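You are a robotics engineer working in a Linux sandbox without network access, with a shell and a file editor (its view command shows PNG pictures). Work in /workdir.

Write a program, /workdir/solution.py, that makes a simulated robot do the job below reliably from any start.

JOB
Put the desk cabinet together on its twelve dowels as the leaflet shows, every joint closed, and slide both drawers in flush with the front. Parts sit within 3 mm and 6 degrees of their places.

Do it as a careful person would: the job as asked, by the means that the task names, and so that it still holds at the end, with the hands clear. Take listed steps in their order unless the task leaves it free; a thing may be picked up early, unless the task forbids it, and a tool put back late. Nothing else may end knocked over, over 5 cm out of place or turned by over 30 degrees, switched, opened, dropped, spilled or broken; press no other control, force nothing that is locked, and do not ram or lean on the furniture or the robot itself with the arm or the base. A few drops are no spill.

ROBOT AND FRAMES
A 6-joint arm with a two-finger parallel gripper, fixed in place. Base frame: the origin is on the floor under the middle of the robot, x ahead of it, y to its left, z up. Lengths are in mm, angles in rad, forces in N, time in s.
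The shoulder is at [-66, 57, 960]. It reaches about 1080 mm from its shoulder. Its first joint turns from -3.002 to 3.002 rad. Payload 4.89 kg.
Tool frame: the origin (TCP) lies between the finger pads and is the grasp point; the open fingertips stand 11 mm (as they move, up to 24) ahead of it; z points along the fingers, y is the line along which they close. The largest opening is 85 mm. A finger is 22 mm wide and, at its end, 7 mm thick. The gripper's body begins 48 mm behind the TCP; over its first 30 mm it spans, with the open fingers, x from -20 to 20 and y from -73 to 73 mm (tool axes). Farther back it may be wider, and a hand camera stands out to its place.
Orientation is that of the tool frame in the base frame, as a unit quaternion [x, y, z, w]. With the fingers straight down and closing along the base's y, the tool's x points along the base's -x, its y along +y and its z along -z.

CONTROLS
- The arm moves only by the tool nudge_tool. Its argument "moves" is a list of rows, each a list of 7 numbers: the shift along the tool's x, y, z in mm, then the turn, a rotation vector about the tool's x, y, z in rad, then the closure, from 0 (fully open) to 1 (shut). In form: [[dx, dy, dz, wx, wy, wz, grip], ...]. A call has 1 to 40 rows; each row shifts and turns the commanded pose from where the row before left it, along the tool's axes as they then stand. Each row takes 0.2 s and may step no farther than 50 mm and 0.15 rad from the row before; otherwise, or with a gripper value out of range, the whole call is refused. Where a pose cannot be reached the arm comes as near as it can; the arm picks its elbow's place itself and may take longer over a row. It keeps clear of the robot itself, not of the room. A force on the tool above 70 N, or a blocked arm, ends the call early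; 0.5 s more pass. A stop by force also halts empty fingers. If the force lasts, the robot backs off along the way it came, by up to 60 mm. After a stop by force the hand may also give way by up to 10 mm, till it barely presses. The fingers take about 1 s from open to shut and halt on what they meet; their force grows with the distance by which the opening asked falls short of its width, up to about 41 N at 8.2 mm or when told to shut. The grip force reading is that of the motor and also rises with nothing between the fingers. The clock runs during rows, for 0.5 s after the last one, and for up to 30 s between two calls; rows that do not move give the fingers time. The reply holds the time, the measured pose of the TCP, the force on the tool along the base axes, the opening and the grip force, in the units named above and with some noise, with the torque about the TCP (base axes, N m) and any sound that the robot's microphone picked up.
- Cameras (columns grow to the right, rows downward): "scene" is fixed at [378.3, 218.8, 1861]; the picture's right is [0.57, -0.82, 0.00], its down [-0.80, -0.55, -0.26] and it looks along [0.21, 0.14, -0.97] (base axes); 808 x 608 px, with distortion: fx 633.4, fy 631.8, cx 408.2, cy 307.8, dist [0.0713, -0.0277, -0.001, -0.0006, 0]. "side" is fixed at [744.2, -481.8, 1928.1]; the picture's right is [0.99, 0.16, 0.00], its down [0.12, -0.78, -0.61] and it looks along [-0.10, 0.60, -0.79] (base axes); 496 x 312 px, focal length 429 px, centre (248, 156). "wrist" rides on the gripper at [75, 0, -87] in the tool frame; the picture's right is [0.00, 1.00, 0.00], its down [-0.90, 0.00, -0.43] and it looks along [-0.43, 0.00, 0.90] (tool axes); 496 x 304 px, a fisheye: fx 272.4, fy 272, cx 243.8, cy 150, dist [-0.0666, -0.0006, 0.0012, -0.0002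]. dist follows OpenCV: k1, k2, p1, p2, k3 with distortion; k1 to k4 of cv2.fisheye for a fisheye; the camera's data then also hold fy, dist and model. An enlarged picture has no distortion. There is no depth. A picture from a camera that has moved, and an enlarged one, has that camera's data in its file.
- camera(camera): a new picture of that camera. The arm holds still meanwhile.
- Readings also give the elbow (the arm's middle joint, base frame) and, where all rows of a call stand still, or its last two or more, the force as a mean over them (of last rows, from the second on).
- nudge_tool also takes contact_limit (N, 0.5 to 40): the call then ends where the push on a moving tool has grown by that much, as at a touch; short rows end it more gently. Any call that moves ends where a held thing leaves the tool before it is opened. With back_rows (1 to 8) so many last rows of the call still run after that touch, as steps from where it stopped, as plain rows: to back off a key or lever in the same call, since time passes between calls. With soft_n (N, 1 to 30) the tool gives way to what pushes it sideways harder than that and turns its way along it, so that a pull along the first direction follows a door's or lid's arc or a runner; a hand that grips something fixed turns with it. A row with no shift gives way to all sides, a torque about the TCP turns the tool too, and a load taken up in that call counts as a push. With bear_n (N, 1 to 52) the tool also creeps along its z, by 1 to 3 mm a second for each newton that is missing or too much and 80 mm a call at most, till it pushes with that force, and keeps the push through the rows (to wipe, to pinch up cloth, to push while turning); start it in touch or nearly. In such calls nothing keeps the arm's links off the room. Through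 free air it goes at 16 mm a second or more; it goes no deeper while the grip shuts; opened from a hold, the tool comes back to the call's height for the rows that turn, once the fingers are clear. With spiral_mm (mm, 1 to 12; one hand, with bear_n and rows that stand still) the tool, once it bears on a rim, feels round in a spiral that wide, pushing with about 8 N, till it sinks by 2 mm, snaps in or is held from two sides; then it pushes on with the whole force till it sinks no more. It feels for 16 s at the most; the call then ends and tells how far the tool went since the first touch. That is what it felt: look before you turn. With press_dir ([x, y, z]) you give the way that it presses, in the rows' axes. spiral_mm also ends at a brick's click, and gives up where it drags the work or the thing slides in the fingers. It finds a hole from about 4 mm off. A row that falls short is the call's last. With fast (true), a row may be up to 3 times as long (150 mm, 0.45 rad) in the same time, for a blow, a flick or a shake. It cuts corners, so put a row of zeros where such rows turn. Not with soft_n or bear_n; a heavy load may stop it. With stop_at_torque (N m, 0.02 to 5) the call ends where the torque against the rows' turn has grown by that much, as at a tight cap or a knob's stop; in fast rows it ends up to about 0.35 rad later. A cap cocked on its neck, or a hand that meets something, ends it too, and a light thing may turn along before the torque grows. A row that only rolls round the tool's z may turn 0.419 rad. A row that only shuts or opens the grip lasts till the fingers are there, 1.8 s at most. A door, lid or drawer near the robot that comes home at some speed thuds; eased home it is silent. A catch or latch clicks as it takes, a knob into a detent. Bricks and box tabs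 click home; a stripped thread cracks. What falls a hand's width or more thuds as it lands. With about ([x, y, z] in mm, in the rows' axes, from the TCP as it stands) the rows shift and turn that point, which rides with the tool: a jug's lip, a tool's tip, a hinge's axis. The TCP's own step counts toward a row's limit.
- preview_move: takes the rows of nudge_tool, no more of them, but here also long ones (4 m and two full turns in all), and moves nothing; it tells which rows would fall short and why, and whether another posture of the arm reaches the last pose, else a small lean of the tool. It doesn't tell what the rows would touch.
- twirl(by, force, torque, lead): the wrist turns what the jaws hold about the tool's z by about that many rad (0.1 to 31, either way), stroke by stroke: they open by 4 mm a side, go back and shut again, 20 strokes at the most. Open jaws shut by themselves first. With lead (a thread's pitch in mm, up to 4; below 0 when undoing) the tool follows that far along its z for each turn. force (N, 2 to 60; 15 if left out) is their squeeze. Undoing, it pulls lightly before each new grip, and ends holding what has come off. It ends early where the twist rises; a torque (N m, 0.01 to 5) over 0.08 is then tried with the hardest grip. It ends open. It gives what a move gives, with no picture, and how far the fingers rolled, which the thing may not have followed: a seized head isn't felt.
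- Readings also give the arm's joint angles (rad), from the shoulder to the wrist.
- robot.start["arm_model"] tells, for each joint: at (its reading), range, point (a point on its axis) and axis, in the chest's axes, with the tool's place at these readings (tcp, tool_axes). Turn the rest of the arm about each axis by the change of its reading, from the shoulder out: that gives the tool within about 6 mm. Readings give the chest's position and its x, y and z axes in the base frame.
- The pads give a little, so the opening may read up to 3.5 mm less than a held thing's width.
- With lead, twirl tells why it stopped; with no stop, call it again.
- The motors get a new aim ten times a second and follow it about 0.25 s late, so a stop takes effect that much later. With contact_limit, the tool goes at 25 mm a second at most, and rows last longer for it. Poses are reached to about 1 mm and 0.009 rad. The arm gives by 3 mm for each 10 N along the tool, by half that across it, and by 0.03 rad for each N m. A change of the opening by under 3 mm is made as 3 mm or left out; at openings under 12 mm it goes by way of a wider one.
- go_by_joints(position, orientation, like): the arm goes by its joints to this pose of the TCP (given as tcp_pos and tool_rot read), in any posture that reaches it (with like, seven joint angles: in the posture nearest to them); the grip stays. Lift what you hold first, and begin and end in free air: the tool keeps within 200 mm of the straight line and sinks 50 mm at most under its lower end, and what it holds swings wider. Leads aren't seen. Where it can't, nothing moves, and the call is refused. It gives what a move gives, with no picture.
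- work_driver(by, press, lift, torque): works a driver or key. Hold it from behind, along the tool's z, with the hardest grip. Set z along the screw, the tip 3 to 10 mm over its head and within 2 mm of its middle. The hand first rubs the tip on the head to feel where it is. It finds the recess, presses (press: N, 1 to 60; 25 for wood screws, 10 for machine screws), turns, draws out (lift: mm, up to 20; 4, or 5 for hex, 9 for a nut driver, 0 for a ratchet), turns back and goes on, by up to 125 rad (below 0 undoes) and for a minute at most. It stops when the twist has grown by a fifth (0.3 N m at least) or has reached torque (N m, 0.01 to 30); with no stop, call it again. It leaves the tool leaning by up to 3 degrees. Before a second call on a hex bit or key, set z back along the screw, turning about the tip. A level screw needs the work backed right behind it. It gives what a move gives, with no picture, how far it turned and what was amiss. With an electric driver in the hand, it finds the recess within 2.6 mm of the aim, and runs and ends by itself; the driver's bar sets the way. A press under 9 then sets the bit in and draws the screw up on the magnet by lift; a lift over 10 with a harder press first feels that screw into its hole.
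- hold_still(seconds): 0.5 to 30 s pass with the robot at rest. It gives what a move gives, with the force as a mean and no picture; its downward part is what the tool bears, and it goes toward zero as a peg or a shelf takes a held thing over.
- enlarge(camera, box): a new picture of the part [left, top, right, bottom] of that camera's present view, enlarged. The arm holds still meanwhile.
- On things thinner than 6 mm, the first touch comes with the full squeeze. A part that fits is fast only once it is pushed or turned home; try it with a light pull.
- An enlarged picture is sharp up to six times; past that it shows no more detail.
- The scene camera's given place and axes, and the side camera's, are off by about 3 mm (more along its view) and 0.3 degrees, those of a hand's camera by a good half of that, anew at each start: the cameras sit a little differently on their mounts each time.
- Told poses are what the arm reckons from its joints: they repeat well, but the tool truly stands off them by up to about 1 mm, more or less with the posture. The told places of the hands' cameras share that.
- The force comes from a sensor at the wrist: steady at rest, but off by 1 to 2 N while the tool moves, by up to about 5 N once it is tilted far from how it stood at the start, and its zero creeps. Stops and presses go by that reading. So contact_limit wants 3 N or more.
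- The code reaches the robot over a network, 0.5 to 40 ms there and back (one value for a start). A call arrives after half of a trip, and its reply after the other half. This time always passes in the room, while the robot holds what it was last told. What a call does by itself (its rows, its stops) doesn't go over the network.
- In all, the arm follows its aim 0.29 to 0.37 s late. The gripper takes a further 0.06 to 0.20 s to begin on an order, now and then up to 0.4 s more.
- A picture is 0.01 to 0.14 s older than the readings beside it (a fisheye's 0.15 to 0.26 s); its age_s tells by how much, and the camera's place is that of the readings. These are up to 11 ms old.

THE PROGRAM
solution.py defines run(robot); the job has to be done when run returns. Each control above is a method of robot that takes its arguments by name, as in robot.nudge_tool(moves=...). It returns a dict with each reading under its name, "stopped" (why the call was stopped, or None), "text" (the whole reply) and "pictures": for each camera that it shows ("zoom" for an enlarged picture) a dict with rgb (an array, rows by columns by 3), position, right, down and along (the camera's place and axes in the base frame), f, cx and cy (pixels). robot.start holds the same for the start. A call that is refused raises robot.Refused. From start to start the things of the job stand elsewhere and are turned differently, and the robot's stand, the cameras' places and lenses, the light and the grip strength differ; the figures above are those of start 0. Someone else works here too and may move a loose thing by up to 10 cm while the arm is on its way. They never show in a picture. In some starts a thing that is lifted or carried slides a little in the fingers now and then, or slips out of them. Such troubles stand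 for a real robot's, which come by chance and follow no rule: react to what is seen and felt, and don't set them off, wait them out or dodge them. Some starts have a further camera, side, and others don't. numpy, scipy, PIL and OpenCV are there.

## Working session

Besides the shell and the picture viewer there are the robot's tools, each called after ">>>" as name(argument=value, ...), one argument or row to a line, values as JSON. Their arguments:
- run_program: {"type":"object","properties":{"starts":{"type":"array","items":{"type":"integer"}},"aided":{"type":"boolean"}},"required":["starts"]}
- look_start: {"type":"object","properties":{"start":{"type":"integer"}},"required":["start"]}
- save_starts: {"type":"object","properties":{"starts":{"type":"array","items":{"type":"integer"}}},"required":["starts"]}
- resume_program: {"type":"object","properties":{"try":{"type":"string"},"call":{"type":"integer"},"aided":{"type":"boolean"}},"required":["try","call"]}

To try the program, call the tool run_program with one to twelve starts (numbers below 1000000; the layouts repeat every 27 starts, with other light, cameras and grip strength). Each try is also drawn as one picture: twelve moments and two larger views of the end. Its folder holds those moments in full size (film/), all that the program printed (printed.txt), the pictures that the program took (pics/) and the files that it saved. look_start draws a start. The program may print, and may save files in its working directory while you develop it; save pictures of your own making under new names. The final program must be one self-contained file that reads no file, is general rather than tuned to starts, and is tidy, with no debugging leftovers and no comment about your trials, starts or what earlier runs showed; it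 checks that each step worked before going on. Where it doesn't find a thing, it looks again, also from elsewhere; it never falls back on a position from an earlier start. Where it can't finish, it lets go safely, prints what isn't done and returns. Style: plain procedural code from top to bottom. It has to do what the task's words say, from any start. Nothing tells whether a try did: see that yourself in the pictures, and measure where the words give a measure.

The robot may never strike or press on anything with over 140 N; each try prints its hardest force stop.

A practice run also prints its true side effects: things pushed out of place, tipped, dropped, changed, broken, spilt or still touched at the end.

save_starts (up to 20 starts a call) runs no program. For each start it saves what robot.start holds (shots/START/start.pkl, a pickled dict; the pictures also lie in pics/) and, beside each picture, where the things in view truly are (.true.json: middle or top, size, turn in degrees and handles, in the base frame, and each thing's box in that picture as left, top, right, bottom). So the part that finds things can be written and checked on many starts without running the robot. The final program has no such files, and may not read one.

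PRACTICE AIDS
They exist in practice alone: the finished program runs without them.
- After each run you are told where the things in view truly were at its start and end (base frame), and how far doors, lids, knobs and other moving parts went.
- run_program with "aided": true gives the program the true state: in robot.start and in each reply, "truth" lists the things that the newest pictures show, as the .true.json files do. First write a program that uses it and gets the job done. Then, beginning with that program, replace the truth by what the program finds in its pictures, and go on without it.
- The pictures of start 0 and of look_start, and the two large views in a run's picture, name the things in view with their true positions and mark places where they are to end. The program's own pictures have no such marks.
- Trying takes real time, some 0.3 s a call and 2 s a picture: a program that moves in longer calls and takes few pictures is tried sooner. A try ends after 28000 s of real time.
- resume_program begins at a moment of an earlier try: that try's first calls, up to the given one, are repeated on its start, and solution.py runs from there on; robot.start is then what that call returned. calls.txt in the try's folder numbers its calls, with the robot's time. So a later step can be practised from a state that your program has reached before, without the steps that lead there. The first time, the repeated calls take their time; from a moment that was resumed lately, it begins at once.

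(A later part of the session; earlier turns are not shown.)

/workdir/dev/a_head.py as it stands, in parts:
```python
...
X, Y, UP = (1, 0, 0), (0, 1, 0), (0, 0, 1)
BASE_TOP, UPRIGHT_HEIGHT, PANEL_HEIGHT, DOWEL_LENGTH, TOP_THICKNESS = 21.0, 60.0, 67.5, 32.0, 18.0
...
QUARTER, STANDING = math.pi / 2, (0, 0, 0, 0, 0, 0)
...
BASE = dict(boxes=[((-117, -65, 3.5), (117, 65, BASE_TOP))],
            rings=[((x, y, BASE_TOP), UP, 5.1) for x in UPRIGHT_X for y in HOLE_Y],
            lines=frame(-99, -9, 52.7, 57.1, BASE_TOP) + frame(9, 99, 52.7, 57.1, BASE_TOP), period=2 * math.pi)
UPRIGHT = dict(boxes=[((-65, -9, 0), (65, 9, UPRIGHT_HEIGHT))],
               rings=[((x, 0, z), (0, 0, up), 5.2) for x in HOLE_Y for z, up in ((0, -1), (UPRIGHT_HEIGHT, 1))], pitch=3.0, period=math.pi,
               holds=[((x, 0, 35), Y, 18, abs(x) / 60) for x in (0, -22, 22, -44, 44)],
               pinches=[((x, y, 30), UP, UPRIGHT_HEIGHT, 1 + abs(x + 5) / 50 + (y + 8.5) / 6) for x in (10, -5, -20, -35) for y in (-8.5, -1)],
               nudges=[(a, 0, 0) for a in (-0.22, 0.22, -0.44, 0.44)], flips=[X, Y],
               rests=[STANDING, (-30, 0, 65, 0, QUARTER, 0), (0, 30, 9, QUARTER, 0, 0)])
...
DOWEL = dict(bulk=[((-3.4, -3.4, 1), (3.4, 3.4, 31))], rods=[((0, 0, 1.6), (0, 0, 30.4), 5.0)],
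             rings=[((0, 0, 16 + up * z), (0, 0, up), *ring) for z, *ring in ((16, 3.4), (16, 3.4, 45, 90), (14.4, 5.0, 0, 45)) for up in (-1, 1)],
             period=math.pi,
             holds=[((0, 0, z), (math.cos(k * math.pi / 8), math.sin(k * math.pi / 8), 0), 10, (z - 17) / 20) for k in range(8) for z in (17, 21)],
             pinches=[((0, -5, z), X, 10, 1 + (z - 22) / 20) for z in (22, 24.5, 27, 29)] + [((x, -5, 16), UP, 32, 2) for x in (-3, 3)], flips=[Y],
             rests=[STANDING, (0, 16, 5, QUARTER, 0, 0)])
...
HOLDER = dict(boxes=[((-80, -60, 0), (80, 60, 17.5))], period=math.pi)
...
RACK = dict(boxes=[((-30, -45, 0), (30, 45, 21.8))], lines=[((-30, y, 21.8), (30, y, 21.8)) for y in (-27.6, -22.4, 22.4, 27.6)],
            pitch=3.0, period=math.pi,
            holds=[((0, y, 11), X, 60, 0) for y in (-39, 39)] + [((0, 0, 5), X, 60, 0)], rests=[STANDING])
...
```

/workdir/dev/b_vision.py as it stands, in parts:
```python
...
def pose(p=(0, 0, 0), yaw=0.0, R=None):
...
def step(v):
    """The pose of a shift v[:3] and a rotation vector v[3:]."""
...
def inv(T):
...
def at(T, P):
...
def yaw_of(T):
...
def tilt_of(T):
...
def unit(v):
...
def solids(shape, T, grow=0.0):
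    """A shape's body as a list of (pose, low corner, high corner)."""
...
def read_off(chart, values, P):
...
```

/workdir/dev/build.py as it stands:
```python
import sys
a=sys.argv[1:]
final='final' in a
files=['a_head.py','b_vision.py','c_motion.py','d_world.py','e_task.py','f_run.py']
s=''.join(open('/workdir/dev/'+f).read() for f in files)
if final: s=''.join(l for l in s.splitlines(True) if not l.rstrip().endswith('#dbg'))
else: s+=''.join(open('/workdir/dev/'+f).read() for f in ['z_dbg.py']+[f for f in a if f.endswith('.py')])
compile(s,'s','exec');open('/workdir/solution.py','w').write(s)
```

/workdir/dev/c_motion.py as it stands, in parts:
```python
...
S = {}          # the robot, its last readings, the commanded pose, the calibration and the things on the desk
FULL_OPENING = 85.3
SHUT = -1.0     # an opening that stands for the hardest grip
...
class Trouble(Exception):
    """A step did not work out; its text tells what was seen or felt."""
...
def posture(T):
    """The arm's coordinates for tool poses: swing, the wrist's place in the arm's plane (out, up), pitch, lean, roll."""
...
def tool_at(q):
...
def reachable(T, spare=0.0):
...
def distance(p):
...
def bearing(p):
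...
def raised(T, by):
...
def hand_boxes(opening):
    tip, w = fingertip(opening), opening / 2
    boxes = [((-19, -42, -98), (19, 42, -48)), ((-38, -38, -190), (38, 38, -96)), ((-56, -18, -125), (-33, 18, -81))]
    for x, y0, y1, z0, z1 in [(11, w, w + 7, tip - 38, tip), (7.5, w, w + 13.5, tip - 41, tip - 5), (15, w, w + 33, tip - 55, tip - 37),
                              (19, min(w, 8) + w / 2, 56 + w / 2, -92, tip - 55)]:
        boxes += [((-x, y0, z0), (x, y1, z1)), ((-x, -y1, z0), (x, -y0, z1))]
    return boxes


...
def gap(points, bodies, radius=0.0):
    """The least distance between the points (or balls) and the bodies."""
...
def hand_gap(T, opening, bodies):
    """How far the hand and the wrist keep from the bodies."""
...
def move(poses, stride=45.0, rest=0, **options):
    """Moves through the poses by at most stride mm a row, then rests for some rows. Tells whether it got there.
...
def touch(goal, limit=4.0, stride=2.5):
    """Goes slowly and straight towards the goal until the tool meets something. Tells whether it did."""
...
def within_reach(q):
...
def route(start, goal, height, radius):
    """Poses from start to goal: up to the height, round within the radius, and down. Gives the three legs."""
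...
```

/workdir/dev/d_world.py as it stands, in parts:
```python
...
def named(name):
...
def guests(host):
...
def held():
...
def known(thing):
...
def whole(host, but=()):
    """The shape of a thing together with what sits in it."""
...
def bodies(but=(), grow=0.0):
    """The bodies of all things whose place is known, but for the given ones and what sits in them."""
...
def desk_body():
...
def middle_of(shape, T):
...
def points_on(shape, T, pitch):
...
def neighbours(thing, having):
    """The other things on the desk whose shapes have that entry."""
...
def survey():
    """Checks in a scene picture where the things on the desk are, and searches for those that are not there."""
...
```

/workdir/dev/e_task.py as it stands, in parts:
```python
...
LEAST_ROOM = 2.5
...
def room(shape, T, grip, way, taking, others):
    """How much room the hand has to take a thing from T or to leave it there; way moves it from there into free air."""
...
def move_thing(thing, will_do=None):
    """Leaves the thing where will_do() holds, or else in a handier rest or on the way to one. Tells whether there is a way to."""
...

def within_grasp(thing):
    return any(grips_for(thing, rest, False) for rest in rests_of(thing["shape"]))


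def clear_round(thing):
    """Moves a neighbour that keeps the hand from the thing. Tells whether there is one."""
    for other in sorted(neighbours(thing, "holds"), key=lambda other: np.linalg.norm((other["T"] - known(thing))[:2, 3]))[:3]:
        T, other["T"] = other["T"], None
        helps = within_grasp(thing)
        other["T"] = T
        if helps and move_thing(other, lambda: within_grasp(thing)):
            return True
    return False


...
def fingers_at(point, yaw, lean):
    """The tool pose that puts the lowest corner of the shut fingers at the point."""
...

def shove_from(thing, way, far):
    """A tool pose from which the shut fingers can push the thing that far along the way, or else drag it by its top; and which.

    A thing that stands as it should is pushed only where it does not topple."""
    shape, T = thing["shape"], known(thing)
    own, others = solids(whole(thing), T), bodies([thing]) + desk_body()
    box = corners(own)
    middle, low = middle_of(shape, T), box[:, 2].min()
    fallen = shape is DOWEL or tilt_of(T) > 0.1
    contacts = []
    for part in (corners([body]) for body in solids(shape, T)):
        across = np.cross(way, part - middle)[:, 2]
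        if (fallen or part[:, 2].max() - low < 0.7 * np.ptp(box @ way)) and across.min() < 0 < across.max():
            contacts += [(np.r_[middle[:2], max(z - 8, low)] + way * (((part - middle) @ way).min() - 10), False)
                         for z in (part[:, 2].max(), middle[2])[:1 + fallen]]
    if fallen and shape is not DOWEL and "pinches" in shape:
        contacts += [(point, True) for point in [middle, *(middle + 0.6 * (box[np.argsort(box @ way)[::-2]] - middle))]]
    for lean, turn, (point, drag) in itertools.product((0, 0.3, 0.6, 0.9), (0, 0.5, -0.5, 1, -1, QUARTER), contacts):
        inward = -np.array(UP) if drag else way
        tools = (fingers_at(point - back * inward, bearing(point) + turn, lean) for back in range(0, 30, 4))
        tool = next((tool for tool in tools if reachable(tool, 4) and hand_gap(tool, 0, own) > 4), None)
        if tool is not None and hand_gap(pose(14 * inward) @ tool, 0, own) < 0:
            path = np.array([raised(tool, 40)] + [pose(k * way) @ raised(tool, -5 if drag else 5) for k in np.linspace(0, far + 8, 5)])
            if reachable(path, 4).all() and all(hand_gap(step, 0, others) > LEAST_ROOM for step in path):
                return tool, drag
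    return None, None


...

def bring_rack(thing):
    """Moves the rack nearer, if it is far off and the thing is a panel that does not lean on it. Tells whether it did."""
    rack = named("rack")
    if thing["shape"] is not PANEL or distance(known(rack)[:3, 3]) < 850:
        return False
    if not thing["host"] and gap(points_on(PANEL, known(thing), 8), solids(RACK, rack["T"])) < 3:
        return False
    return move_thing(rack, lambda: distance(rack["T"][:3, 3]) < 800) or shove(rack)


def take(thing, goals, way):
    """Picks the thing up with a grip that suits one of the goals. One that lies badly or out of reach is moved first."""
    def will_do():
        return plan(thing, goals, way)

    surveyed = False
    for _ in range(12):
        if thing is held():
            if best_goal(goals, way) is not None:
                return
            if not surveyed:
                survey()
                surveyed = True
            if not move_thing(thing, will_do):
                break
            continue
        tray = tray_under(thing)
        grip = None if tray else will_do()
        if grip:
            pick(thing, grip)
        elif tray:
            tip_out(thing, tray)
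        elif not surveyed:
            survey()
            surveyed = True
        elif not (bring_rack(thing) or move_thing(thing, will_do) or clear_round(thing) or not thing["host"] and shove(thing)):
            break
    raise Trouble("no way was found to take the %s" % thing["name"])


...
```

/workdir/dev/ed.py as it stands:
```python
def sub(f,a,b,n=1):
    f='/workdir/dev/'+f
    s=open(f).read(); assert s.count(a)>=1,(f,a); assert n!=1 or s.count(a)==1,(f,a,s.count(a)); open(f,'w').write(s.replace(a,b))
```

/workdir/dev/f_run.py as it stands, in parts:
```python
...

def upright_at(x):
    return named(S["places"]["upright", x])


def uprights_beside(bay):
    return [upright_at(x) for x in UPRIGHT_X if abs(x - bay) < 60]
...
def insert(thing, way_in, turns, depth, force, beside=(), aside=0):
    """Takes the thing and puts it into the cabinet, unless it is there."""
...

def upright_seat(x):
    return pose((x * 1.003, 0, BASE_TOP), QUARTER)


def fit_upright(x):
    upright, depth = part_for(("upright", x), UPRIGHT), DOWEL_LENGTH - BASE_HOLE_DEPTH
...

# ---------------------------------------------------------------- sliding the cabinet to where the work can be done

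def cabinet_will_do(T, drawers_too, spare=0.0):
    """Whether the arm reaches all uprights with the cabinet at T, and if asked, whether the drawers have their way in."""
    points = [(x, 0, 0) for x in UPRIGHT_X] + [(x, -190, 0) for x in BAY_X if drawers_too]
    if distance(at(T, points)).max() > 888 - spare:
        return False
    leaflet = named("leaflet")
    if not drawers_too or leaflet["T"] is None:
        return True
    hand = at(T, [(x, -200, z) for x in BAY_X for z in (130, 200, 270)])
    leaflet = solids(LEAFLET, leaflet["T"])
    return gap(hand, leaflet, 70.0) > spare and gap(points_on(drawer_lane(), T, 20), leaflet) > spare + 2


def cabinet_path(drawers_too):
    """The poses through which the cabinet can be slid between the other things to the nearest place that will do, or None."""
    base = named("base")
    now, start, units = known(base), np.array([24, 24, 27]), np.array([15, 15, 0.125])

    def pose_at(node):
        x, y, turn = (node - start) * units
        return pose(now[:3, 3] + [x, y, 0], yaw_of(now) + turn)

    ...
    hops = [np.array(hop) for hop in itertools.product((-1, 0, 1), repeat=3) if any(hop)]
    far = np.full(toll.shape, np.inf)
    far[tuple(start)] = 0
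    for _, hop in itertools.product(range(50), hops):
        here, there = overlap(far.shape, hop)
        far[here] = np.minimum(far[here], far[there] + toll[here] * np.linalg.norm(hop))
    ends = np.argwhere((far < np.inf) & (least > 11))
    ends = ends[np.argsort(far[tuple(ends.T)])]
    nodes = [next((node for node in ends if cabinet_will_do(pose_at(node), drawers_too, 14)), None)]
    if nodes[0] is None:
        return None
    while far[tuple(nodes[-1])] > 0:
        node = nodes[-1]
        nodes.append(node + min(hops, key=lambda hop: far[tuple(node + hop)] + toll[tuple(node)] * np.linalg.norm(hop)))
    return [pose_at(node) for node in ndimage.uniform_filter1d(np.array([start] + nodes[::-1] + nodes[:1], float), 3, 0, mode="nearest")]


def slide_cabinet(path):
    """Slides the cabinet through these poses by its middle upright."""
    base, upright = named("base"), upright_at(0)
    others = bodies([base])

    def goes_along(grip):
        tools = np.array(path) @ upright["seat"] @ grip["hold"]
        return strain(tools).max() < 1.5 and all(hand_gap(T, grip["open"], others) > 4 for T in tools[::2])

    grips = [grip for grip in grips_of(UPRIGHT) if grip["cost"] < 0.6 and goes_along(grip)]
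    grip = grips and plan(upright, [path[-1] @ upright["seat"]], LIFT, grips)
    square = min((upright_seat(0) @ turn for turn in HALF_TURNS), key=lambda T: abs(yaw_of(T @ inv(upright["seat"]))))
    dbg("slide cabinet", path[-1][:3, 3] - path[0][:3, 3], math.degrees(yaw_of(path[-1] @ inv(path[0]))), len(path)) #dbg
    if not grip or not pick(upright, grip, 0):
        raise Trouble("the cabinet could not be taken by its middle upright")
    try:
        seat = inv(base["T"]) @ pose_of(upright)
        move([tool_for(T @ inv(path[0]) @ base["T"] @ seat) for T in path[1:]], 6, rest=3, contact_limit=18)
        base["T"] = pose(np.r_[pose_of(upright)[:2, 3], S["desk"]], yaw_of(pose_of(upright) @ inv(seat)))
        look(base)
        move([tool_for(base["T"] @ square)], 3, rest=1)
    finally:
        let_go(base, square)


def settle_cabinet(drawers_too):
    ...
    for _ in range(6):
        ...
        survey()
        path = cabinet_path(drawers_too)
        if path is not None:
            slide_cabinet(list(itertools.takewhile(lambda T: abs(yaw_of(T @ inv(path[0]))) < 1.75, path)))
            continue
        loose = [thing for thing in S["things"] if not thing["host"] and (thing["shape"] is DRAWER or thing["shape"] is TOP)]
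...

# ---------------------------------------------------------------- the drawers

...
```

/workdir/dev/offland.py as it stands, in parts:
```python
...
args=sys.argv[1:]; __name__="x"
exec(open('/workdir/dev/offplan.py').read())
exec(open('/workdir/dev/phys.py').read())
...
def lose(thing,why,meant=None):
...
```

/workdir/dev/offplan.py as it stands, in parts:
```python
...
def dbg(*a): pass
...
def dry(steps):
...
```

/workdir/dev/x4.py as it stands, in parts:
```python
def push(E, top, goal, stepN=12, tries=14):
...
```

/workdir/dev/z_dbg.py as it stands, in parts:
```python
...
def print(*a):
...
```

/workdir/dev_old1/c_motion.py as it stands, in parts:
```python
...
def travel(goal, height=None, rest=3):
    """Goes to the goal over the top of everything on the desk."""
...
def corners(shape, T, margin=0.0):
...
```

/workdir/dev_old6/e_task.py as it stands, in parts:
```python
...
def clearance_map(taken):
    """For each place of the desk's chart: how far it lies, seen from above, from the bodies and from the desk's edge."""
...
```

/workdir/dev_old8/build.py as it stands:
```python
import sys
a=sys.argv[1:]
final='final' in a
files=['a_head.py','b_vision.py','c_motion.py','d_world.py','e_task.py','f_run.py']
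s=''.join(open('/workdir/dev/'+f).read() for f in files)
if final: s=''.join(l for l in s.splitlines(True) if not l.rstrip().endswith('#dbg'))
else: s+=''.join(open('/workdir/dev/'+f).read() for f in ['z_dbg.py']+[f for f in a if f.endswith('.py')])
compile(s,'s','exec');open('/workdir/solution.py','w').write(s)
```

```bash
cd /workdir; cat > /tmp/e3.py <<'EOF'
import sys; sys.path.insert(0,'/workdir/dev')
from ed import sub
f='/workdir/dev/e_task.py'
s=open(f).read()
a=s.index('def shove_from(thing, way, far):'); b=s.index('def bring_rack(')
new='''def contacts_for(thing, way):
    """Points from which the fingertips can come at the thing to move it along the way, and whether they drag it by its top.

    A thing that stands as it should is only pushed, and only where it does not topple."""
    shape, T = thing["shape"], known(thing)
    box = corners(solids(whole(thing), T))
    middle, low = middle_of(shape, T), box[:, 2].min()
    fallen = "pinches" in shape and (shape is DOWEL or tilt_of(T) > 0.1)
    asides = [k * np.cross(UP, way) for k in ((0, -6, 6, -11, 11) if fallen else (0,))]
    contacts = []
    for part in (corners([body]) for body in solids(shape, T)):
        across = np.cross(way, part - middle)[:, 2]
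        if (fallen or part[:, 2].max() - low < 0.7 * np.ptp(box @ way)) and across.min() < 0 < across.max():
            heights = {round(max(z - 8, low), 1) for z in (part[:, 2].max(), middle[2])[:1 + fallen]}
            behind = way * (((part - middle) @ way).min() - 10)
            contacts += [(np.r_[middle[:2], z] + behind + aside, False) for aside in asides for z in sorted(heights, reverse=True)]
    if fallen:
        spread = [8 * way] if shape is DOWEL else 0.6 * (box[np.argsort(box @ way)[::-2]] - middle)
        contacts += [(point, True) for point in [middle, *(middle + spread)]]
    return contacts


def shove_starts(thing, way):
    """The tool poses from which the shut fingers can move the thing along the way, the handiest first, each with whether it drags."""
    own, others = solids(whole(thing), known(thing)), bodies([thing])
    turns = sorted(np.arange(-5, 7) * math.pi / 6, key=abs)
    ahead = bearing(known(thing)[:3, 3])
    yaws = [ahead + turn for turn in turns] + [yaw_of(known(named("base"))) + k * QUARTER for k in range(4)]
    for (point, drag), lean, yaw in itertools.product(contacts_for(thing, way), (0, 0.3, 0.6, 0.9), yaws):
        inward = -np.array(UP) if drag else way
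        tools = np.array([fingers_at(point - back * inward, yaw, lean) for back in range(0, 30, 4)])
        tool = next((tool for tool in tools[reachable(tools, 4)] if hand_gap(tool, 0, own) > 4), None)
        if tool is not None and hand_gap(pose(14 * inward) @ tool, 0, own) < 0 and hand_gap(raised(tool, 5), 0, others) > LEAST_ROOM:
            yield tool, drag


def shove(thing):
    """Pushes, hooks or drags a thing that no grip fits to where it is nearer or has more room. Tells whether there is a way to."""
    now, others = known(thing), bodies([thing])
    points = points_on(whole(thing), now, 8)
    clearance = clearance_map(others)

    def drawback(by):
        return max(0, distance(points.mean(0) + by) - 800) + 1.5 * max(0, 70 - read_off(S["chart"], clearance, points + by).min())

    def has_room(tool, drag):
        path = [raised(tool, up) for up in (40, 20)] + [pose(k * way) @ raised(tool, -5 if drag else 5) for k in np.linspace(0, far + 8, 7)]
        return reachable(np.array(path), 4).all() and all(hand_gap(T, 0, others + desk_body()) > LEAST_ROOM for T in path)

    axes = list(now[:3, :3].T)
    if "pinches" in thing["shape"]:
        axes += [(known(named("base")) @ pose(yaw=k * math.pi / 6))[:3, 0] for k in range(6)]
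    ways = [sign * unit(axis * [1, 1, 0]) for axis in axes if abs(axis[2]) < 0.5 for sign in (-1, 1)]
    strokes = (35,) if thing["shape"] is RACK else (35, 70, 110, 150)
    for way, far in sorted(itertools.product(ways, strokes), key=lambda push: drawback(push[0] * push[1]) + 0.1 * push[1]):
        if drawback(way * far) > drawback(0) - 8 or any(gap(points + k * way + [0, 0, 2], others) < -1 for k in range(10, far + 10, 10)):
            continue
        for tool, drag in (start for start in shove_starts(thing, way) if has_room(*start)):
            dbg("shove", thing["name"], way * far, "lean %.0f" % math.degrees(math.pi - tilt_of(tool)), "drag" * drag) #dbg
            thing.setdefault("home", now)
            S["grip"] = SHUT
            travel(raised(tool, 40))
            if touch(raised(tool, -14 if drag else -2), 4, 3):
                move([raised(S["aim"], -3 if drag else 1.5)])
            touch(pose((far + 8) * way) @ S["aim"], 10, 5)
            move([pose(-6 * way) @ raised(S["aim"], 5 * drag), pose(-6 * way) @ raised(S["aim"], 40)], 10)
            thing["T"] = pose(far * way) @ now
            lose(thing, "was shoved")
            survey()
            return True
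    return False


'''
open(f,'w').write(s[:a]+new+s[b:])
sub('c_motion.py','''                              (19, min(w, 8) + w / 2, 56 + w / 2, -92, tip - 55)]:''','''                              (19, min(w, 8) + w / 2, 47 + 0.7 * w, tip - 68, tip - 55), (19, min(w, 8) + w / 2, 56 + w / 2, -92, tip - 68)]:''')
EOF
python3 /tmp/e3.py; python3 dev/build.py; (time python3 dev/offland.py DOWEL 8 9 17 27 > /tmp/u.txt 2>&1 & timeout 500 python3 dev/offland.py DOWEL 28 30 33 57 > /tmp/d.txt 2>&1; wait); cat /tmp/u.txt /tmp/d.txt
```

```text
8 start 1 step 15 rest1 tilt0 z5 r716 [] | [d1 was shoved to rest1 tilt0 z5 r647 []] d1(50p r3) -> base lean 40; [9s] 9s
9 start 1 step 18 rest1 tilt0 z25 r859 ['base'] | [d4 was shoved to rest1 tilt0 z5 r716 []] d4(60p r3) -> base lean 30; [11s] 11s
17 start 3 step 13 rest1 tilt0 z25 r644 ['base'] |    X noway the dowel 6 16s
27 start 5 step 14 rest1 tilt0 z5 r644 ['base'] |    X noway the dowel 8 14s
bad 2 of 4 17 27
28 start 5 step 15 rest1 tilt0 z5 r702 [] |    X noway the dowel 1 19s
30 start 5 step 18 rest1 tilt0 z5 r618 ['base'] |    X noway the dowel 4 7s
33 start 6 step 13 rest1 tilt0 z5 r659 [] |    X noway the dowel 6 7s
57 start 11 step 13 rest0 tilt0 z36 r620 ['base'] | [d6 was shoved to rest0 tilt0 z16 r694 []] d6(0 r8) [9s] 9s
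bad 3 of 4 28 30 33
real	0m50.726s
user	0m50.141s
sys	0m0.168s
```

```bash
cd /workdir; cat > /tmp/e4.py <<'EOF'
import sys; sys.path.insert(0,'/workdir/dev')
from ed import sub
E='/workdir/dev/e_task.py'; F='/workdir/dev/f_run.py'
f=open(F).read()
a=f.index('# ---------------------------------------------------------------- sliding the cabinet'); b=f.index('# ---------------------------------------------------------------- the drawers')
slide=f[a:b]; f=f[:a]+f[b:]
ua='''def upright_at(x):
    return named(S["places"]["upright", x])


'''
us='''def upright_seat(x):
    return pose((x * 1.003, 0, BASE_TOP), QUARTER)


'''
assert ua in f and us in f
f=f.replace(ua,'').replace(us,''); open(F,'w').write(f)
slide=slide.replace('def cabinet_will_do(',ua+us+'def cabinet_will_do(',1)
e=open(E).read()
e=e.replace('def within_grasp(thing):',slide+'# ---------------------------------------------------------------- getting at a thing that lies badly\n\ndef within_grasp(thing):',1)
open(E,'w').write(e)
sub('e_task.py','def cabinet_path(drawers_too):','def cabinet_path(will_do):')
sub('e_task.py','if cabinet_will_do(pose_at(node), drawers_too, 14)), None)]','if will_do(pose_at(node))), None)]')
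sub('e_task.py','path = cabinet_path(drawers_too)','path = cabinet_path(lambda T: cabinet_will_do(T, drawers_too, 14))')
sub('e_task.py','''            slide_cabinet(list(itertools.takewhile(lambda T: abs(yaw_of(T @ inv(path[0]))) < 1.75, path)))
''','''            slide_cabinet(path)
''')
sub('e_task.py','''    """Slides the cabinet through these poses by its middle upright."""
    base, upright = named("base"), upright_at(0)
''','''    """Slides the cabinet through these poses by its middle upright, as far as the wrist can turn with it."""
    base, upright = named("base"), upright_at(0)
    path = list(itertools.takewhile(lambda T: abs(yaw_of(T @ inv(path[0]))) < 1.75, path))
''')
sub('e_task.py','''        contacts += [(point, True) for point in [middle, *(middle + spread)]]''','''        contacts += [(point + aside, True) for aside in asides[::2] + asides[3:4] for point in [middle, *(middle + spread)]]''')
sub('e_task.py','''def bring_rack(thing):''','''def slide_off(thing):
    """Slides the cabinet away from a thing that lies on the desk close beside it. Tells whether there is a way to."""
    base, points = named("base"), points_on(thing["shape"], known(thing), 8)
    by_upright = not named("top")["host"] and any(guest["shape"] is UPRIGHT for guest in guests(base))
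    if not by_upright or points[:, 2].min() > S["desk"] + 10 or gap(points, solids(BASE, known(base))) > 40:
        return False
    drawers_too = cabinet_will_do(base["T"], True)
    path = cabinet_path(lambda T: gap(points, solids(BASE, T)) > 55 and cabinet_will_do(T, drawers_too, 3))
    if path is not None:
        slide_cabinet(path)
    return path is not None


def bring_rack(thing):''')
sub('e_task.py','''        elif not (bring_rack(thing) or move_thing(thing, will_do) or clear_round(thing) or not thing["host"] and shove(thing)):
            break''','''        elif not (bring_rack(thing) or move_thing(thing, will_do) or clear_round(thing)):
            if thing["host"] or not (shove(thing) or slide_off(thing)):
                break''')
EOF
python3 /tmp/e4.py; python3 dev/build.py; (time python3 dev/offland.py DOWEL 17 27 28 > /tmp/u.txt 2>&1 & timeout 500 python3 dev/offland.py DOWEL 30 33 > /tmp/d.txt 2>&1; wait); cat /tmp/u.txt /tmp/d.txt
```

```text
17 start 3 step 13 rest1 tilt0 z25 r644 ['base'] | [d6 was shoved to rest1 tilt0 z5 r681 []] d6(50p r3) -> base lean 40; [9s] 9s
Traceback (most recent call last):
  File "/workdir/dev/offland.py", line 32, in <module>
    ok=dry(todo_)
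  File "<string>", line 54, in dry
  File "/workdir/solution.py", line 2014, in fit_dowel
    insert(dowel, lambda: straight_down(seat(9), 9), turns, 9, 16, [upright_at(x)] if upper else [])
    ~~~~~~^^^^^^^^^^^^^^^^^^^^^^^^^^^^^^^^^^^^^^^^^^^^^^^^^^^^^^^^^^^^^^^^^^^^^^^^^^^^^^^^^^^^^^^^^^
  File "/workdir/solution.py", line 1984, in insert
    if not put_in(base, way_in, turns, depth, force, beside, aside):
           ~~~~~~^^^^^^^^^^^^^^^^^^^^^^^^^^^^^^^^^^^^^^^^^^^^^^^^^^
  File "<string>", line 24, in put_in
TypeError: list indices must be integers or slices, not NoneType
30 start 5 step 18 rest1 tilt0 z5 r618 ['base'] | u1(0 r8) SLIDE [ 30. -45.] 0 n6; d4(10p r3) -> desk r640 rest1 lean 10; d4(50p r3) -> base lean 40; [11s] 11s
33 start 6 step 13 rest1 tilt0 z5 r659 [] | u1(0 r8) SLIDE [ 15. 150.] -78 n18; d6(40p r3) -> base lean 50; [9s] 9s
bad 0 of 2
real	0m36.048s
user	0m35.798s
sys	0m0.192s
```

```bash
cd /workdir; cat > /tmp/e5.py <<'EOF'
import sys; sys.path.insert(0,'/workdir/dev')
from ed import sub
sub('e_task.py','''    """Slides the cabinet away from a thing that lies on the desk close beside it. Tells whether there is a way to."""''','''    """Slides the cabinet away from a thing that lies on the desk close beside it, if there is a way to; the step then begins anew."""''')
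sub('e_task.py','''gap(points, solids(BASE, known(base))) > 40:
        return False''','''gap(points, solids(BASE, known(base))) > 40:
        return''')
sub('e_task.py','''        slide_cabinet(path)
    return path is not None
''','''        slide_cabinet(path)
        raise Trouble("the %s lay too close to the cabinet" % thing["name"])
''')
sub('e_task.py','''        elif not (bring_rack(thing) or move_thing(thing, will_do) or clear_round(thing)):
            if thing["host"] or not (shove(thing) or slide_off(thing)):
                break
    raise''','''        elif not (bring_rack(thing) or move_thing(thing, will_do) or clear_round(thing) or not thing["host"] and shove(thing)):
            break
    slide_off(thing)
    raise''')
sub('e_task.py','''    if not by_upright or points''','''    if thing["host"] or not by_upright or points''')
sub('offland.py','''    ok=dry(todo_)
''','''    ok=dry(todo_)
    if not ok and "too close" in out[-1]: ok=dry(todo_)
''')
EOF
python3 /tmp/e5.py; python3 dev/build.py; (time python3 dev/offland.py DOWEL 27 28 > /tmp/u.txt 2>&1 & timeout 500 python3 dev/offland.py PANEL 109 102 45 > /tmp/d.txt 2>&1; wait); cat /tmp/u.txt /tmp/d.txt
```

```text
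27 start 5 step 14 rest1 tilt0 z5 r644 ['base'] | the dowel 8 lay too close to the cabinet d8(0p r4) -> desk r778 rest1 lean 0; d8(40p r3) -> base lean 50; [5s] 28s
28 start 5 step 15 rest1 tilt0 z5 r702 [] | the dowel 1 lay too close to the cabinet d1(0p r4) -> desk r793 rest1 lean 0; d1(50p r3) -> base lean 40; [4s] 33s
bad 0 of 2
109 start 13 step 12 rest2 tilt0 z2 r743 [] | rack(20 r8)| p1(50p r3) -> rack lean 40; p1(60 r8) -> base lean 30; 1s
102 start 12 step 12 rest0 tilt41 z40 r796 ['base'] | )| drawer 1(0 r8)| drawer 1(0 r8)| drawer 1(0 r8)| drawer 1(0 r8)| drawer 1(0 r8)|    X noway the back panel 1 57s
45 start 5 step 12 rest2 tilt42 z53 r615 ['base'] | rack(0 r7)|    X noway the back panel 1 7s
bad 2 of 3 102 45
real	1m1.488s
user	1m0.849s
sys	0m0.292s
```

```bash
cd /workdir; cat > /tmp/e6.py <<'EOF'
import sys; sys.path.insert(0,'/workdir/dev')
from ed import sub
sub('e_task.py','''    for other in sorted(neighbours(thing, "holds"), key=lambda other: np.linalg.norm((other["T"] - known(thing))[:2, 3]))[:3]:''','''    if within_grasp(thing):
        return False
    for other in sorted(neighbours(thing, "holds"), key=lambda other: np.linalg.norm((other["T"] - known(thing))[:2, 3]))[:3]:''')
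EOF
python3 /tmp/e6.py; python3 dev/build.py; A="0 1 2 3 4 5 6 7 8 9 10 11 12 13"; (python3 dev/mkdrops.py DOWEL 6 $A >/tmp/m1.txt 2>&1; python3 dev/offland.py DOWEL > /tmp/d.txt 2>&1) & (python3 dev/mkdrops.py TOP 5 $A > /tmp/m2.txt 2>&1;  python3 dev/offland.py TOP > /tmp/t.txt 2>&1; python3 dev/mkdrops.py DRAWER 3 $A > /tmp/m3.txt 2>&1;  python3 dev/offland.py DRAWER > /tmp/r.txt 2>&1) ; wait; tail -n 1 /tmp/m?.txt; cat /tmp/d.txt /tmp/t.txt /tmp/r.txt
```

```text
Still running in the background as job /tmp/bash_jobs.1000/cb09d39b2100 (pid 8359).
```

```bash
cat /tmp/bash_jobs.1000/cb09d39b2100/stdout | cut -c1-220; cat /tmp/bash_jobs.1000/cb09d39b2100/stderr | tail
```

```text
==> /tmp/m1.txt <==
13 234 16s

==> /tmp/m2.txt <==
13 70 20s

==> /tmp/m3.txt <==
13 84 12s
107 start 6 step 13 rest1 tilt0 z25 r643 ['base'] |    X noway the dowel 6 16s
bad 1 of 234 107
2 start 0 step 19 rest0 tilt171 z31 r802 ['dowel block'] |    X noway the top 0s
9 start 1 step 19 rest0 tilt179 z21 r997 ['leaflet'] | u1(0 r7) SLIDE [-15. -15.] 0 n4;    X the top lay too close to the cabinet    X noway the top 2s
11 start 2 step 19 rest0 tilt179 z21 r750 [] | [top was shoved to rest0 tilt179 z21 r790 []] [top was shoved to rest0 tilt179 z21 r803 []]    X noway the top 0s
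bad 3 of 70 2 9 11
7 start 1 step 20 rest3 tilt85 z25 r724 [] | [drawer 1 was shoved to rest3 tilt85 z25 r744 []]    X noway the drawer 1 8s
29 start 4 step 21 rest3 tilt85 z25 r632 [] |  shoved to rest3 tilt85 z25 r663 []] [drawer 2 was shoved to rest3 tilt85 z25 r725 []]    X noway the drawer 2 9s
32 start 5 step 20 rest3 tilt85 z25 r825 [] | [drawer 1 was shoved to rest3 tilt85 z25 r839 []]    X noway the drawer 1 2s
bad 3 of 84 7 29 32
```

```bash
cd /workdir; cat dev/t_drop.py; cat dev/drop_cfg.py; cat dev/res.py; cat dev/build.py; sed -n 1,130p dev/z_dbg.py
```

```text
# practice harness: opens the fingers on the way, to exercise the recovery
import sys as _sys
DROP = dict(rng=None, count={}, odds=dict(DOWEL=0.16, UPRIGHT=0.4, PANEL=0.55, TOP=0.3, DRAWER=0.3, RACK=0.1), into_drawer=False, only=None)
exec(open("/workdir/dev/drop_cfg.py").read())
_rows_along = rows_along


def rows_along(poses, stride):
    rows = _rows_along(poses, stride)
    thing = held()
    if not thing or _sys._getframe(2).f_code.co_name != "travel" or _sys._getframe(3).f_code.co_name not in ("put_in", "start_drawer", "set_down") or len(rows) < 6:
        return rows
    if DROP["rng"] is None:
        DROP["rng"] = np.random.default_rng(int(S["overview"]["f"][0] * 1000) + DROP.get("seed", 0))
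    rng, kind = DROP["rng"], next(n for n, s in SHAPES.items() if s is thing["shape"])
    if DROP["count"].get(thing["name"]) or rng.random() > DROP["odds"].get(kind, 0):
        return rows
    DROP["count"][thing["name"]] = 1
    k = int(rng.integers(2, len(rows) - 3))
    if DROP["into_drawer"]:
        drawer = min(neighbours(thing, "tips")[1:], key=lambda d: distance(d["T"][:3, 3]))
        goal = pose(at(drawer["T"], (rng.uniform(-12, 12), rng.uniform(-10, 15), 0)) - middle_of(thing["shape"], rows[-1][1] @ thing["seat"]) + [0, 0, 110]) @ rows[-1][1]
        goal = tool_at(within_reach(posture(goal)))
        rows = _rows_along(sum(route(S["aim"], goal, max(r[1][2, 3] for r in rows), 1000), []), stride)
        k = len(rows)
        rows += [([0.0] * 6 + [1.0], rows[-1][1])] * 4
    wide = max(0.0, round(1 - (thing["grip"]["width"] + 12) / FULL_OPENING, 3))
    rows = rows[:k] + [(r[:6] + [wide], T) for r, T in rows[k:k + 3]]
    rows += [([0.0] * 6 + [wide], rows[-1][1])] * 2 + [([0.0] * 6 + [1.0], rows[-1][1])] * 8
    print("TEST drop", thing["name"], "at", rows[k][1][:3, 3])
    return rows


class _Enough(BaseException):
    pass


_dbg_step = dbg_step


def dbg_step(k, name, where):
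    _dbg_step(k, name, where)
    if k > DROP.get("last", 99):
        raise _Enough


_run2 = run


def run(robot):
    try:
        _run2(robot)
    except _Enough:
        park()
        dbg_final()
DROP.update(seed=1)
import sys,glob,re
run=glob.glob('/workdir/runs/%03d_*'%int(sys.argv[1]))
run=[r for r in run if len(sys.argv)<4 or r.endswith('start'+sys.argv[3])][0]
f=sorted(glob.glob(run+'/state%02d_*.pkl'%int(sys.argv[2])))[-1]
t=float(re.search(r'_([\d.]+)\.pkl',f).group(1))
calls=[l.split() for l in open(run+'/calls.txt') if l[0].isdigit()]
c=[c for c in calls if abs(float(c[1])-t)<0.051][-1]
open('/workdir/dev/resume.txt','w').write(f)
print(run.split('/')[-1],'call',c)
import sys
a=sys.argv[1:]
final='final' in a
files=['a_head.py','b_vision.py','c_motion.py','d_world.py','e_task.py','f_run.py']
s=''.join(open('/workdir/dev/'+f).read() for f in files)
if final: s=''.join(l for l in s.splitlines(True) if not l.rstrip().endswith('#dbg'))
else: s+=''.join(open('/workdir/dev/'+f).read() for f in ['z_dbg.py']+[f for f in a if f.endswith('.py')])
compile(s,'s','exec');open('/workdir/solution.py','w').write(s)


# ---- debugging
import pickle, time, os
np.set_printoptions(precision=1, suppress=True, linewidth=170)
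DBG = dict(n=0, t0=time.time(), calls=0, log=open("log.txt", "w") if os.path.basename(os.getcwd()) not in ("workdir", "dev") else None)
SHAPES = dict(BASE=BASE, UPRIGHT=UPRIGHT, PANEL=PANEL, TOP=TOP, DRAWER=DRAWER, DOWEL=DOWEL, HOLDER=HOLDER, RACK=RACK, LEAFLET=LEAFLET)
_print = print


def print(*a):
    _print("[%.0f]" % S["reply"]["time_s"], *a, flush=True)
    dbg("!!!!", *a)


def dbg(*a):
    _print("[%.0f]" % S["reply"]["time_s"], *a, flush=True, file=DBG["log"])


def dbg_move(reply, options):
    extra = [l for l in reply["text"].split("\n") if l.split(":")[0] not in ("time_s", "tcp_pos", "tool_rot", "contact_force", "moment", "gripper_width",
             "grasp_force", "joint angles", "elbow", "chest position", "chest axes", "mean force") and not l.startswith("joints allow") and "changed by as much" not in l]
    if extra:
        dbg("     mv", options, "p", S["tool"][:3, 3], "F", S["force"], "M", reply["moment"], "w", S["opening"], " / ".join(extra)[:230])


def dbg_fit(name, view, items, others=()):
    im = cv2.resize(view["rgb"], None, fx=1.5, fy=1.5, interpolation=cv2.INTER_CUBIC)
    for shape, T in items:
        p = edge_profiles(view, shape, T, others, 2)
        if p:
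            w, v = nearest_edge(p, offsets(p, T), 1.2)
            for q, x in zip(p["uv"], v):
                cv2.circle(im, tuple(int(a) for a in np.round(((q + 0.5) * 1.5 - 0.5) * 8)), 9, (0, 255, 0) if x > 0.4 else (255, 0, 0), -1, cv2.LINE_AA, 3)
    DBG["n"] += 1
    cv2.putText(im, "%d %s t=%.0f" % (DBG["n"], name, S["reply"]["time_s"]), (5, 22), 0, 0.7, (255, 255, 0), 2)
    cv2.imwrite("f%04d_%03d_%s.jpg" % (S["reply"]["time_s"], DBG["n"], name.replace(" ", "_")), im[..., ::-1], [cv2.IMWRITE_JPEG_QUALITY, 80])


def dbg_step(k, name, where):
    dbg("=== step", k, name, where, "real %.0f cpu %.0f" % (time.time() - DBG["t0"], time.process_time()))
    state = {key: v for key, v in S.items() if key not in ("robot", "reply", "grips")}
    state["things"] = [dict(t, shape=next(n for n, s in SHAPES.items() if s is t["shape"])) for t in S["things"]]
    small = lambda v: dict(v, img=v["img"][..., :1].astype(np.uint8), rgb=None)
    state["overview"] = small(S["overview"]); state["lens"] = dict(S["lens"], rgb=S["lens"]["rgb"][..., :1] * 0)
    if "chart" in S: state["chart"] = dict(x=S["chart"]["x"].astype(np.float32), y=S["chart"]["y"].astype(np.float32), desk=S["chart"]["desk"], cell=S["chart"]["cell"])
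    import gzip
    pickle.dump((k, state), gzip.open("state%02d_%.1f.pkl" % (k, S["reply"]["time_s"]), "wb", 1))


def load_state(path):
    import gzip
    k, state = pickle.load(gzip.open(path, "rb"))
    S.update(state, grips={})
    for t in S["things"]:
        t["shape"] = SHAPES[t["shape"]]
    return k


_begin = begin


def begin(robot):
    if robot.start["time_s"] < 1:
        return _begin(robot)
    S["robot"] = robot
    note(robot.start)


def dbg_resume(robot):
    if robot.start["time_s"] < 1:
        return 0
    k = load_state(open("/workdir/dev/resume.txt").read().strip())
    note(robot.start)
    S["adrift"] = True
    return k


def _record(function):
    def wrapped(*a):
        import sys
        view = function(*a)
        caller = sys._getframe(1)
        thing = caller.f_locals.get("thing")
        state = {key: S[key] for key in ("tool", "opening", "mount", "desk", "scene_error", "eye", "places", "aim") if key in S}
        state["things"] = [dict(t, shape=next(n for n, s in SHAPES.items() if s is t["shape"])) for t in S["things"]]
        small = dict(view, img=None, rgb=cv2.imencode(".png", view["rgb"])[1])
        with open("cases.pkl", "ab") as f:
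            pickle.dump(dict(t=S["reply"]["time_s"], caller=caller.f_code.co_name, name=thing["name"] if isinstance(thing, dict) else None, state=state, view=small), f)
        return view
    return wrapped


wrist_view, scene_view = _record(wrist_view), _record(scene_view)


def dbg_error(trouble):
    if not isinstance(trouble, Trouble):
        import traceback
        dbg(traceback.format_exc())


def dbg_final():
    robot, base = S["robot"], named("base")
    if "truth" not in robot.start or base["T"] is None:
        return
    seen = {}
    for p in [(-54, -60, 60), (54, -60, 60), (-54, 55, 60), (54, 55, 60), (-108, 0, 60), (108, 0, 60), (0, 0, 60)]:
        u, v = project(S["overview"], at(base["T"], p))
        for t in robot.enlarge(camera="scene", box=[int(u - 12), int(v - 9), int(u + 12), int(v + 9)]).get("truth", []):
            seen[t["name"], tuple(t["centre"])] = t
    b = [t for t in seen.values() if t["name"] == "cabinet base"]
    T = pose(np.r_[b[0]["centre"][:2], 740], yaw_of(base["T"])) if b else base["T"]
    lines = {}
    for key in sorted(seen):
        t = seen[key]
        lines.setdefault(t["name"], []).append("(%.0f %.0f %.0f y%.0f t%s)" % (*at(inv(T), t["centre"]), math.degrees(wrap(math.radians(t["yaw"]) - yaw_of(T), math.pi)), t.get("tilt")))
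    for name in lines:
        if "dowel" in name:
            print("TRUE", name, len(lines[name]), sorted(set(l.split()[2] for l in lines[name])))
        else:
            print("TRUE", name, " ".join(lines[name]))


_run = run


def run(robot):
    _run(robot)
    dbg_final()
```

```bash
cd /workdir; cat > dev/t_at.py <<'EOF'


# practice harness: lets parts fall at chosen places (cabinet frame), to exercise the recovery
import sys as _sys
_rows_along = rows_along
AT = dict(step=0, done=set())
_dbg_step = dbg_step


def dbg_step(k, name, where):
    _dbg_step(k, name, where)
    AT["step"] = k


def _target():
    base, block = named("base")["T"], named("dowel block")["T"]
    a, b = points_on(BASE, base, 10), points_on(HOLDER, block, 10)
    d = np.linalg.norm(a[:, None] - b[None], axis=2)
    i, j = np.unravel_index(d.argmin(), d.shape)
    between = a[i] + unit(b[j] - a[i]) * min(14, d.min() / 2)
    return {7: at(base, (20, -10, 0)), 13: at(base, (-30, -95, 0)), 14: between, 15: at(base, (-88, 20, 0)), 16: at(base, (54, 40, 0)),
            17: at(base, (130, 0, 0)), 18: at(base, (18, 0, 0)), 19: at(base, (40, 78, 0))}.get(AT["step"])


def rows_along(poses, stride):
    rows = _rows_along(poses, stride)
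    thing = held()
    if not thing or _sys._getframe(2).f_code.co_name != "travel" or _sys._getframe(3).f_code.co_name != "put_in" or len(rows) < 4:
        return rows
    if AT["step"] in AT["done"] or _target() is None:
        return rows
    AT["done"].add(AT["step"])
    high = max(r[1][2, 3] for r in rows)
    goal = pose((_target() - middle_of(thing["shape"], rows[-1][1] @ thing["seat"])) * [1, 1, 0]) @ rows[-1][1]
    goal = tool_at(within_reach(posture(raised(goal, high - goal[2, 3]) @ step([0, 0, 0, 0.25, 0, 0]))))
    rows = _rows_along(sum(route(S["aim"], goal, high, 1000), []), stride)
    rows += [([0.0] * 6 + [1.0], rows[-1][1])] * 3
    wide = max(0.0, round(1 - (thing["grip"]["width"] + 12) / FULL_OPENING, 3))
    rows += [([0.0] * 6 + [wide], rows[-1][1])] * 4 + [([0.0] * 6 + [1.0], rows[-1][1])] * 8
    print("TEST drop", thing["name"], "at", rows[-1][1][:3, 3])
    return rows
EOF
python3 dev/build.py t_at.py
```

```text
(no output)
```

>>> run_program(
  starts=[32,33],
  aided=true,
)

```text
start 32: the program ran to its end; ended at 1170 s after 543 calls; force stops 0; side effects: ch dowel5 on the floor; picture: runs/031_start32/film.png
truly, at the start (base frame, mm): cabinet base middle [744.0, 427.0, 750.0], turned 135.0 degrees; beech dowel middle [413.0, 524.0, 762.0], turned -47.0 degrees; beech dowel middle [440.0, 495.0, 762.0], turned -47.0 degrees; beech dowel middle [467.0, 466.0, 762.0], turned -47.0 degrees; beech dowel middle [494.0, 436.0, 762.0], turned -47.0 degrees; beech dowel middle [442.0, 552.0, 762.0], turned -47.0 degrees; beech dowel middle [470.0, 522.0, 762.0], turned -47.0 degrees; beech dowel middle [497.0, 493.0, 762.0], turned -47.0 degrees; beech dowel middle [524.0, 463.0, 762.0], turned -47.0 degrees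; beech dowel middle [472.0, 579.0, 762.0], turned -47.0 degrees; beech dowel middle [499.0, 549.0, 762.0], turned -47.0 degrees; beech dowel middle [526.0, 520.0, 762.0], turned -47.0 degrees; beech dowel middle [553.0, 490.0, 762.0], turned -47.0 degrees; cabinet upright middle [931.0, -66.0, 770.0], turned -126.0 degrees; cabinet upright middle [834.0, 236.0, 770.0], turned 126.0 degrees; cabinet upright middle [831.0, 132.0, 770.0], turned -40.0 degrees
truly, at the end (base frame, mm): cabinet base middle [700.0, 335.0, 750.0], turned 177.0 degrees; beech dowel middle [442.0, 552.0, 762.0], turned -47.0 degrees; beech dowel middle [245.0, 161.0, 5.0], turned 83.0 degrees; beech dowel middle [472.0, 579.0, 762.0], turned -47.0 degrees; beech dowel middle [499.0, 549.0, 762.0], turned -47.0 degrees; beech dowel middle [526.0, 520.0, 762.0], turned -47.0 degrees; beech dowel middle [553.0, 490.0, 762.0], turned -47.0 degrees; cabinet upright middle [593.0, 341.0, 791.0], turned -3.0 degrees; cabinet upright middle [808.0, 330.0, 791.0], turned 177.0 degrees; cabinet upright middle [700.0, 334.0, 791.0], turned 177.0 degrees; thin back panel middle [751.0, 276.0, 786.0], turned -3.0 degrees; yellow drawer middle [978.0, 329.0, 769.0], turned -25.0 degrees; thin back panel middle [643.0, 282.0, 786.0], turned -3.0 degrees; teal drawer middle [1052.0, 216.0, 769.0], turned -51.0 degrees; cabinet top middle [542.0, 676.0, 762.0], turned -52.0 degrees
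[266] TEST drop upright 3 at [737.9 448.3 892. ]
[274] middle upright: the upright 3 slipped in the fingers
[551] TEST drop back panel 1 at [729.1 424.4 910.2]
[560] back panel: the back panel 1 slipped in the fingers
[696] TEST drop dowel 7 at [579.  416.5 880.3]
[703] upper dowel: the dowel 7 slipped in the fingers
[1019] upper dowel: no way was found to take the dowel 7
[1044] upper dowel: no way was found to take the dowel 7
[1069] upper dowel: no way was found to take the dowel 7
[1095] upper dowel: no way was found to take the dowel 7
[1121] upper dowel: no way was found to take the dowel 7
[1146] upper dowel: no way was found to take the dowel 7
[1170] Not done: upper dowel, upper dowel, upper dowel, upper dowel, upper dowel, upper dowel, top, drawer, drawer, put the rack back, check the drawers, clear the hand
[1170] TRUE beech dowel 12 ['-735', '22', '24']
[1170] TRUE cabinet base (0 0 10 y0 t0)
[1170] TRUE cabinet upright (107 -0 51 y0 t0) (-0 1 51 y0 t180) (-108 -1 51 y0 t0)

start 33: the program ran to its end; ended at 1441 s after 674 calls; force stops 0; side effects: none; picture: runs/031_start33/film.png
truly, at the start (base frame, mm): cabinet base middle [758.0, 506.0, 750.0], turned 130.0 degrees; beech dowel middle [453.0, 454.0, 762.0], turned -35.0 degrees; beech dowel middle [486.0, 432.0, 762.0], turned -35.0 degrees; beech dowel middle [519.0, 409.0, 762.0], turned -35.0 degrees; beech dowel middle [551.0, 386.0, 762.0], turned -35.0 degrees; beech dowel middle [476.0, 487.0, 762.0], turned -35.0 degrees; beech dowel middle [508.0, 465.0, 762.0], turned -35.0 degrees; beech dowel middle [541.0, 442.0, 762.0], turned -35.0 degrees; beech dowel middle [574.0, 419.0, 762.0], turned -35.0 degrees; beech dowel middle [498.0, 520.0, 762.0], turned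 -35.0 degrees; beech dowel middle [531.0, 497.0, 762.0], turned -35.0 degrees; beech dowel middle [564.0, 475.0, 762.0], turned -35.0 degrees; beech dowel middle [597.0, 452.0, 762.0], turned -35.0 degrees; cabinet upright middle [685.0, 351.0, 770.0], turned -124.0 degrees; cabinet upright middle [677.0, 234.0, 770.0], turned 27.0 degrees; cabinet upright middle [819.0, 219.0, 770.0], turned -162.0 degrees
truly, at the end (base frame, mm): cabinet base middle [715.0, 536.0, 750.0], turned -30.0 degrees; beech dowel middle [602.0, 556.0, 817.0], turned -24.0 degrees; beech dowel middle [643.0, 625.0, 817.0], turned -19.0 degrees; beech dowel middle [744.0, 485.0, 766.0], turned -42.0 degrees; beech dowel middle [531.0, 497.0, 762.0], turned -35.0 degrees; beech dowel middle [564.0, 475.0, 762.0], turned -35.0 degrees; beech dowel middle [597.0, 452.0, 762.0], turned -35.0 degrees; cabinet upright middle [622.0, 591.0, 791.0], turned 150.0 degrees; cabinet upright middle [715.0, 537.0, 791.0], turned 149.0 degrees; cabinet upright middle [809.0, 481.0, 791.0], turned 149.0 degrees; thin back panel middle [698.0, 612.0, 786.0], turned -30.0 degrees; yellow drawer middle [875.0, 362.0, 769.0], turned -44.0 degrees; thin back panel middle [791.0, 557.0, 786.0], turned -30.0 degrees; teal drawer middle [1084.0, 239.0, 769.0], turned 63.0 degrees; cabinet top middle [604.0, 812.0, 762.0], turned 72.0 degrees
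[374] TEST drop upright 1 at [751.8 525.7 892.7]
[384] middle upright: the upright 1 slipped in the fingers
[680] TEST drop back panel 1 at [756.2 303.8 907.9]
[685] back panel: the back panel 1 slipped in the fingers
[777] TEST drop dowel 6 at [570.9 347.1 879.9]
[784] upper dowel: the dowel 6 slipped in the fingers
[865] upper dowel: the dowel 6 lay too close to the cabinet
[967] TEST drop dowel 5 at [649.6 597.7 889.2]
[974] upper dowel: the dowel 5 slipped in the fingers
[1204] TEST drop dowel 4 at [776.1 538.9 889.8]
[1212] upper dowel: the dowel 4 slipped in the fingers
[1342] upper dowel: no way was found to take the dowel 4
[1362] upper dowel: no way was found to take the dowel 4
[1378] upper dowel: no way was found to take the dowel 4
[1394] upper dowel: no way was found to take the dowel 4
[1409] upper dowel: no way was found to take the dowel 4
[1425] upper dowel: no way was found to take the dowel 4
[1441] Not done: upper dowel, upper dowel, upper dowel, upper dowel, top, drawer, drawer, put the rack back, check the drawers, clear the hand
[1441] TRUE beech dowel 12 ['22', '24', '26', '77']
[1441] TRUE cabinet base (-0 0 10 y0 t0)
[1441] TRUE cabinet upright (-108 0 51 y0 t0) (-1 1 51 y-1 t180) (109 0 51 y-1 t0)
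```

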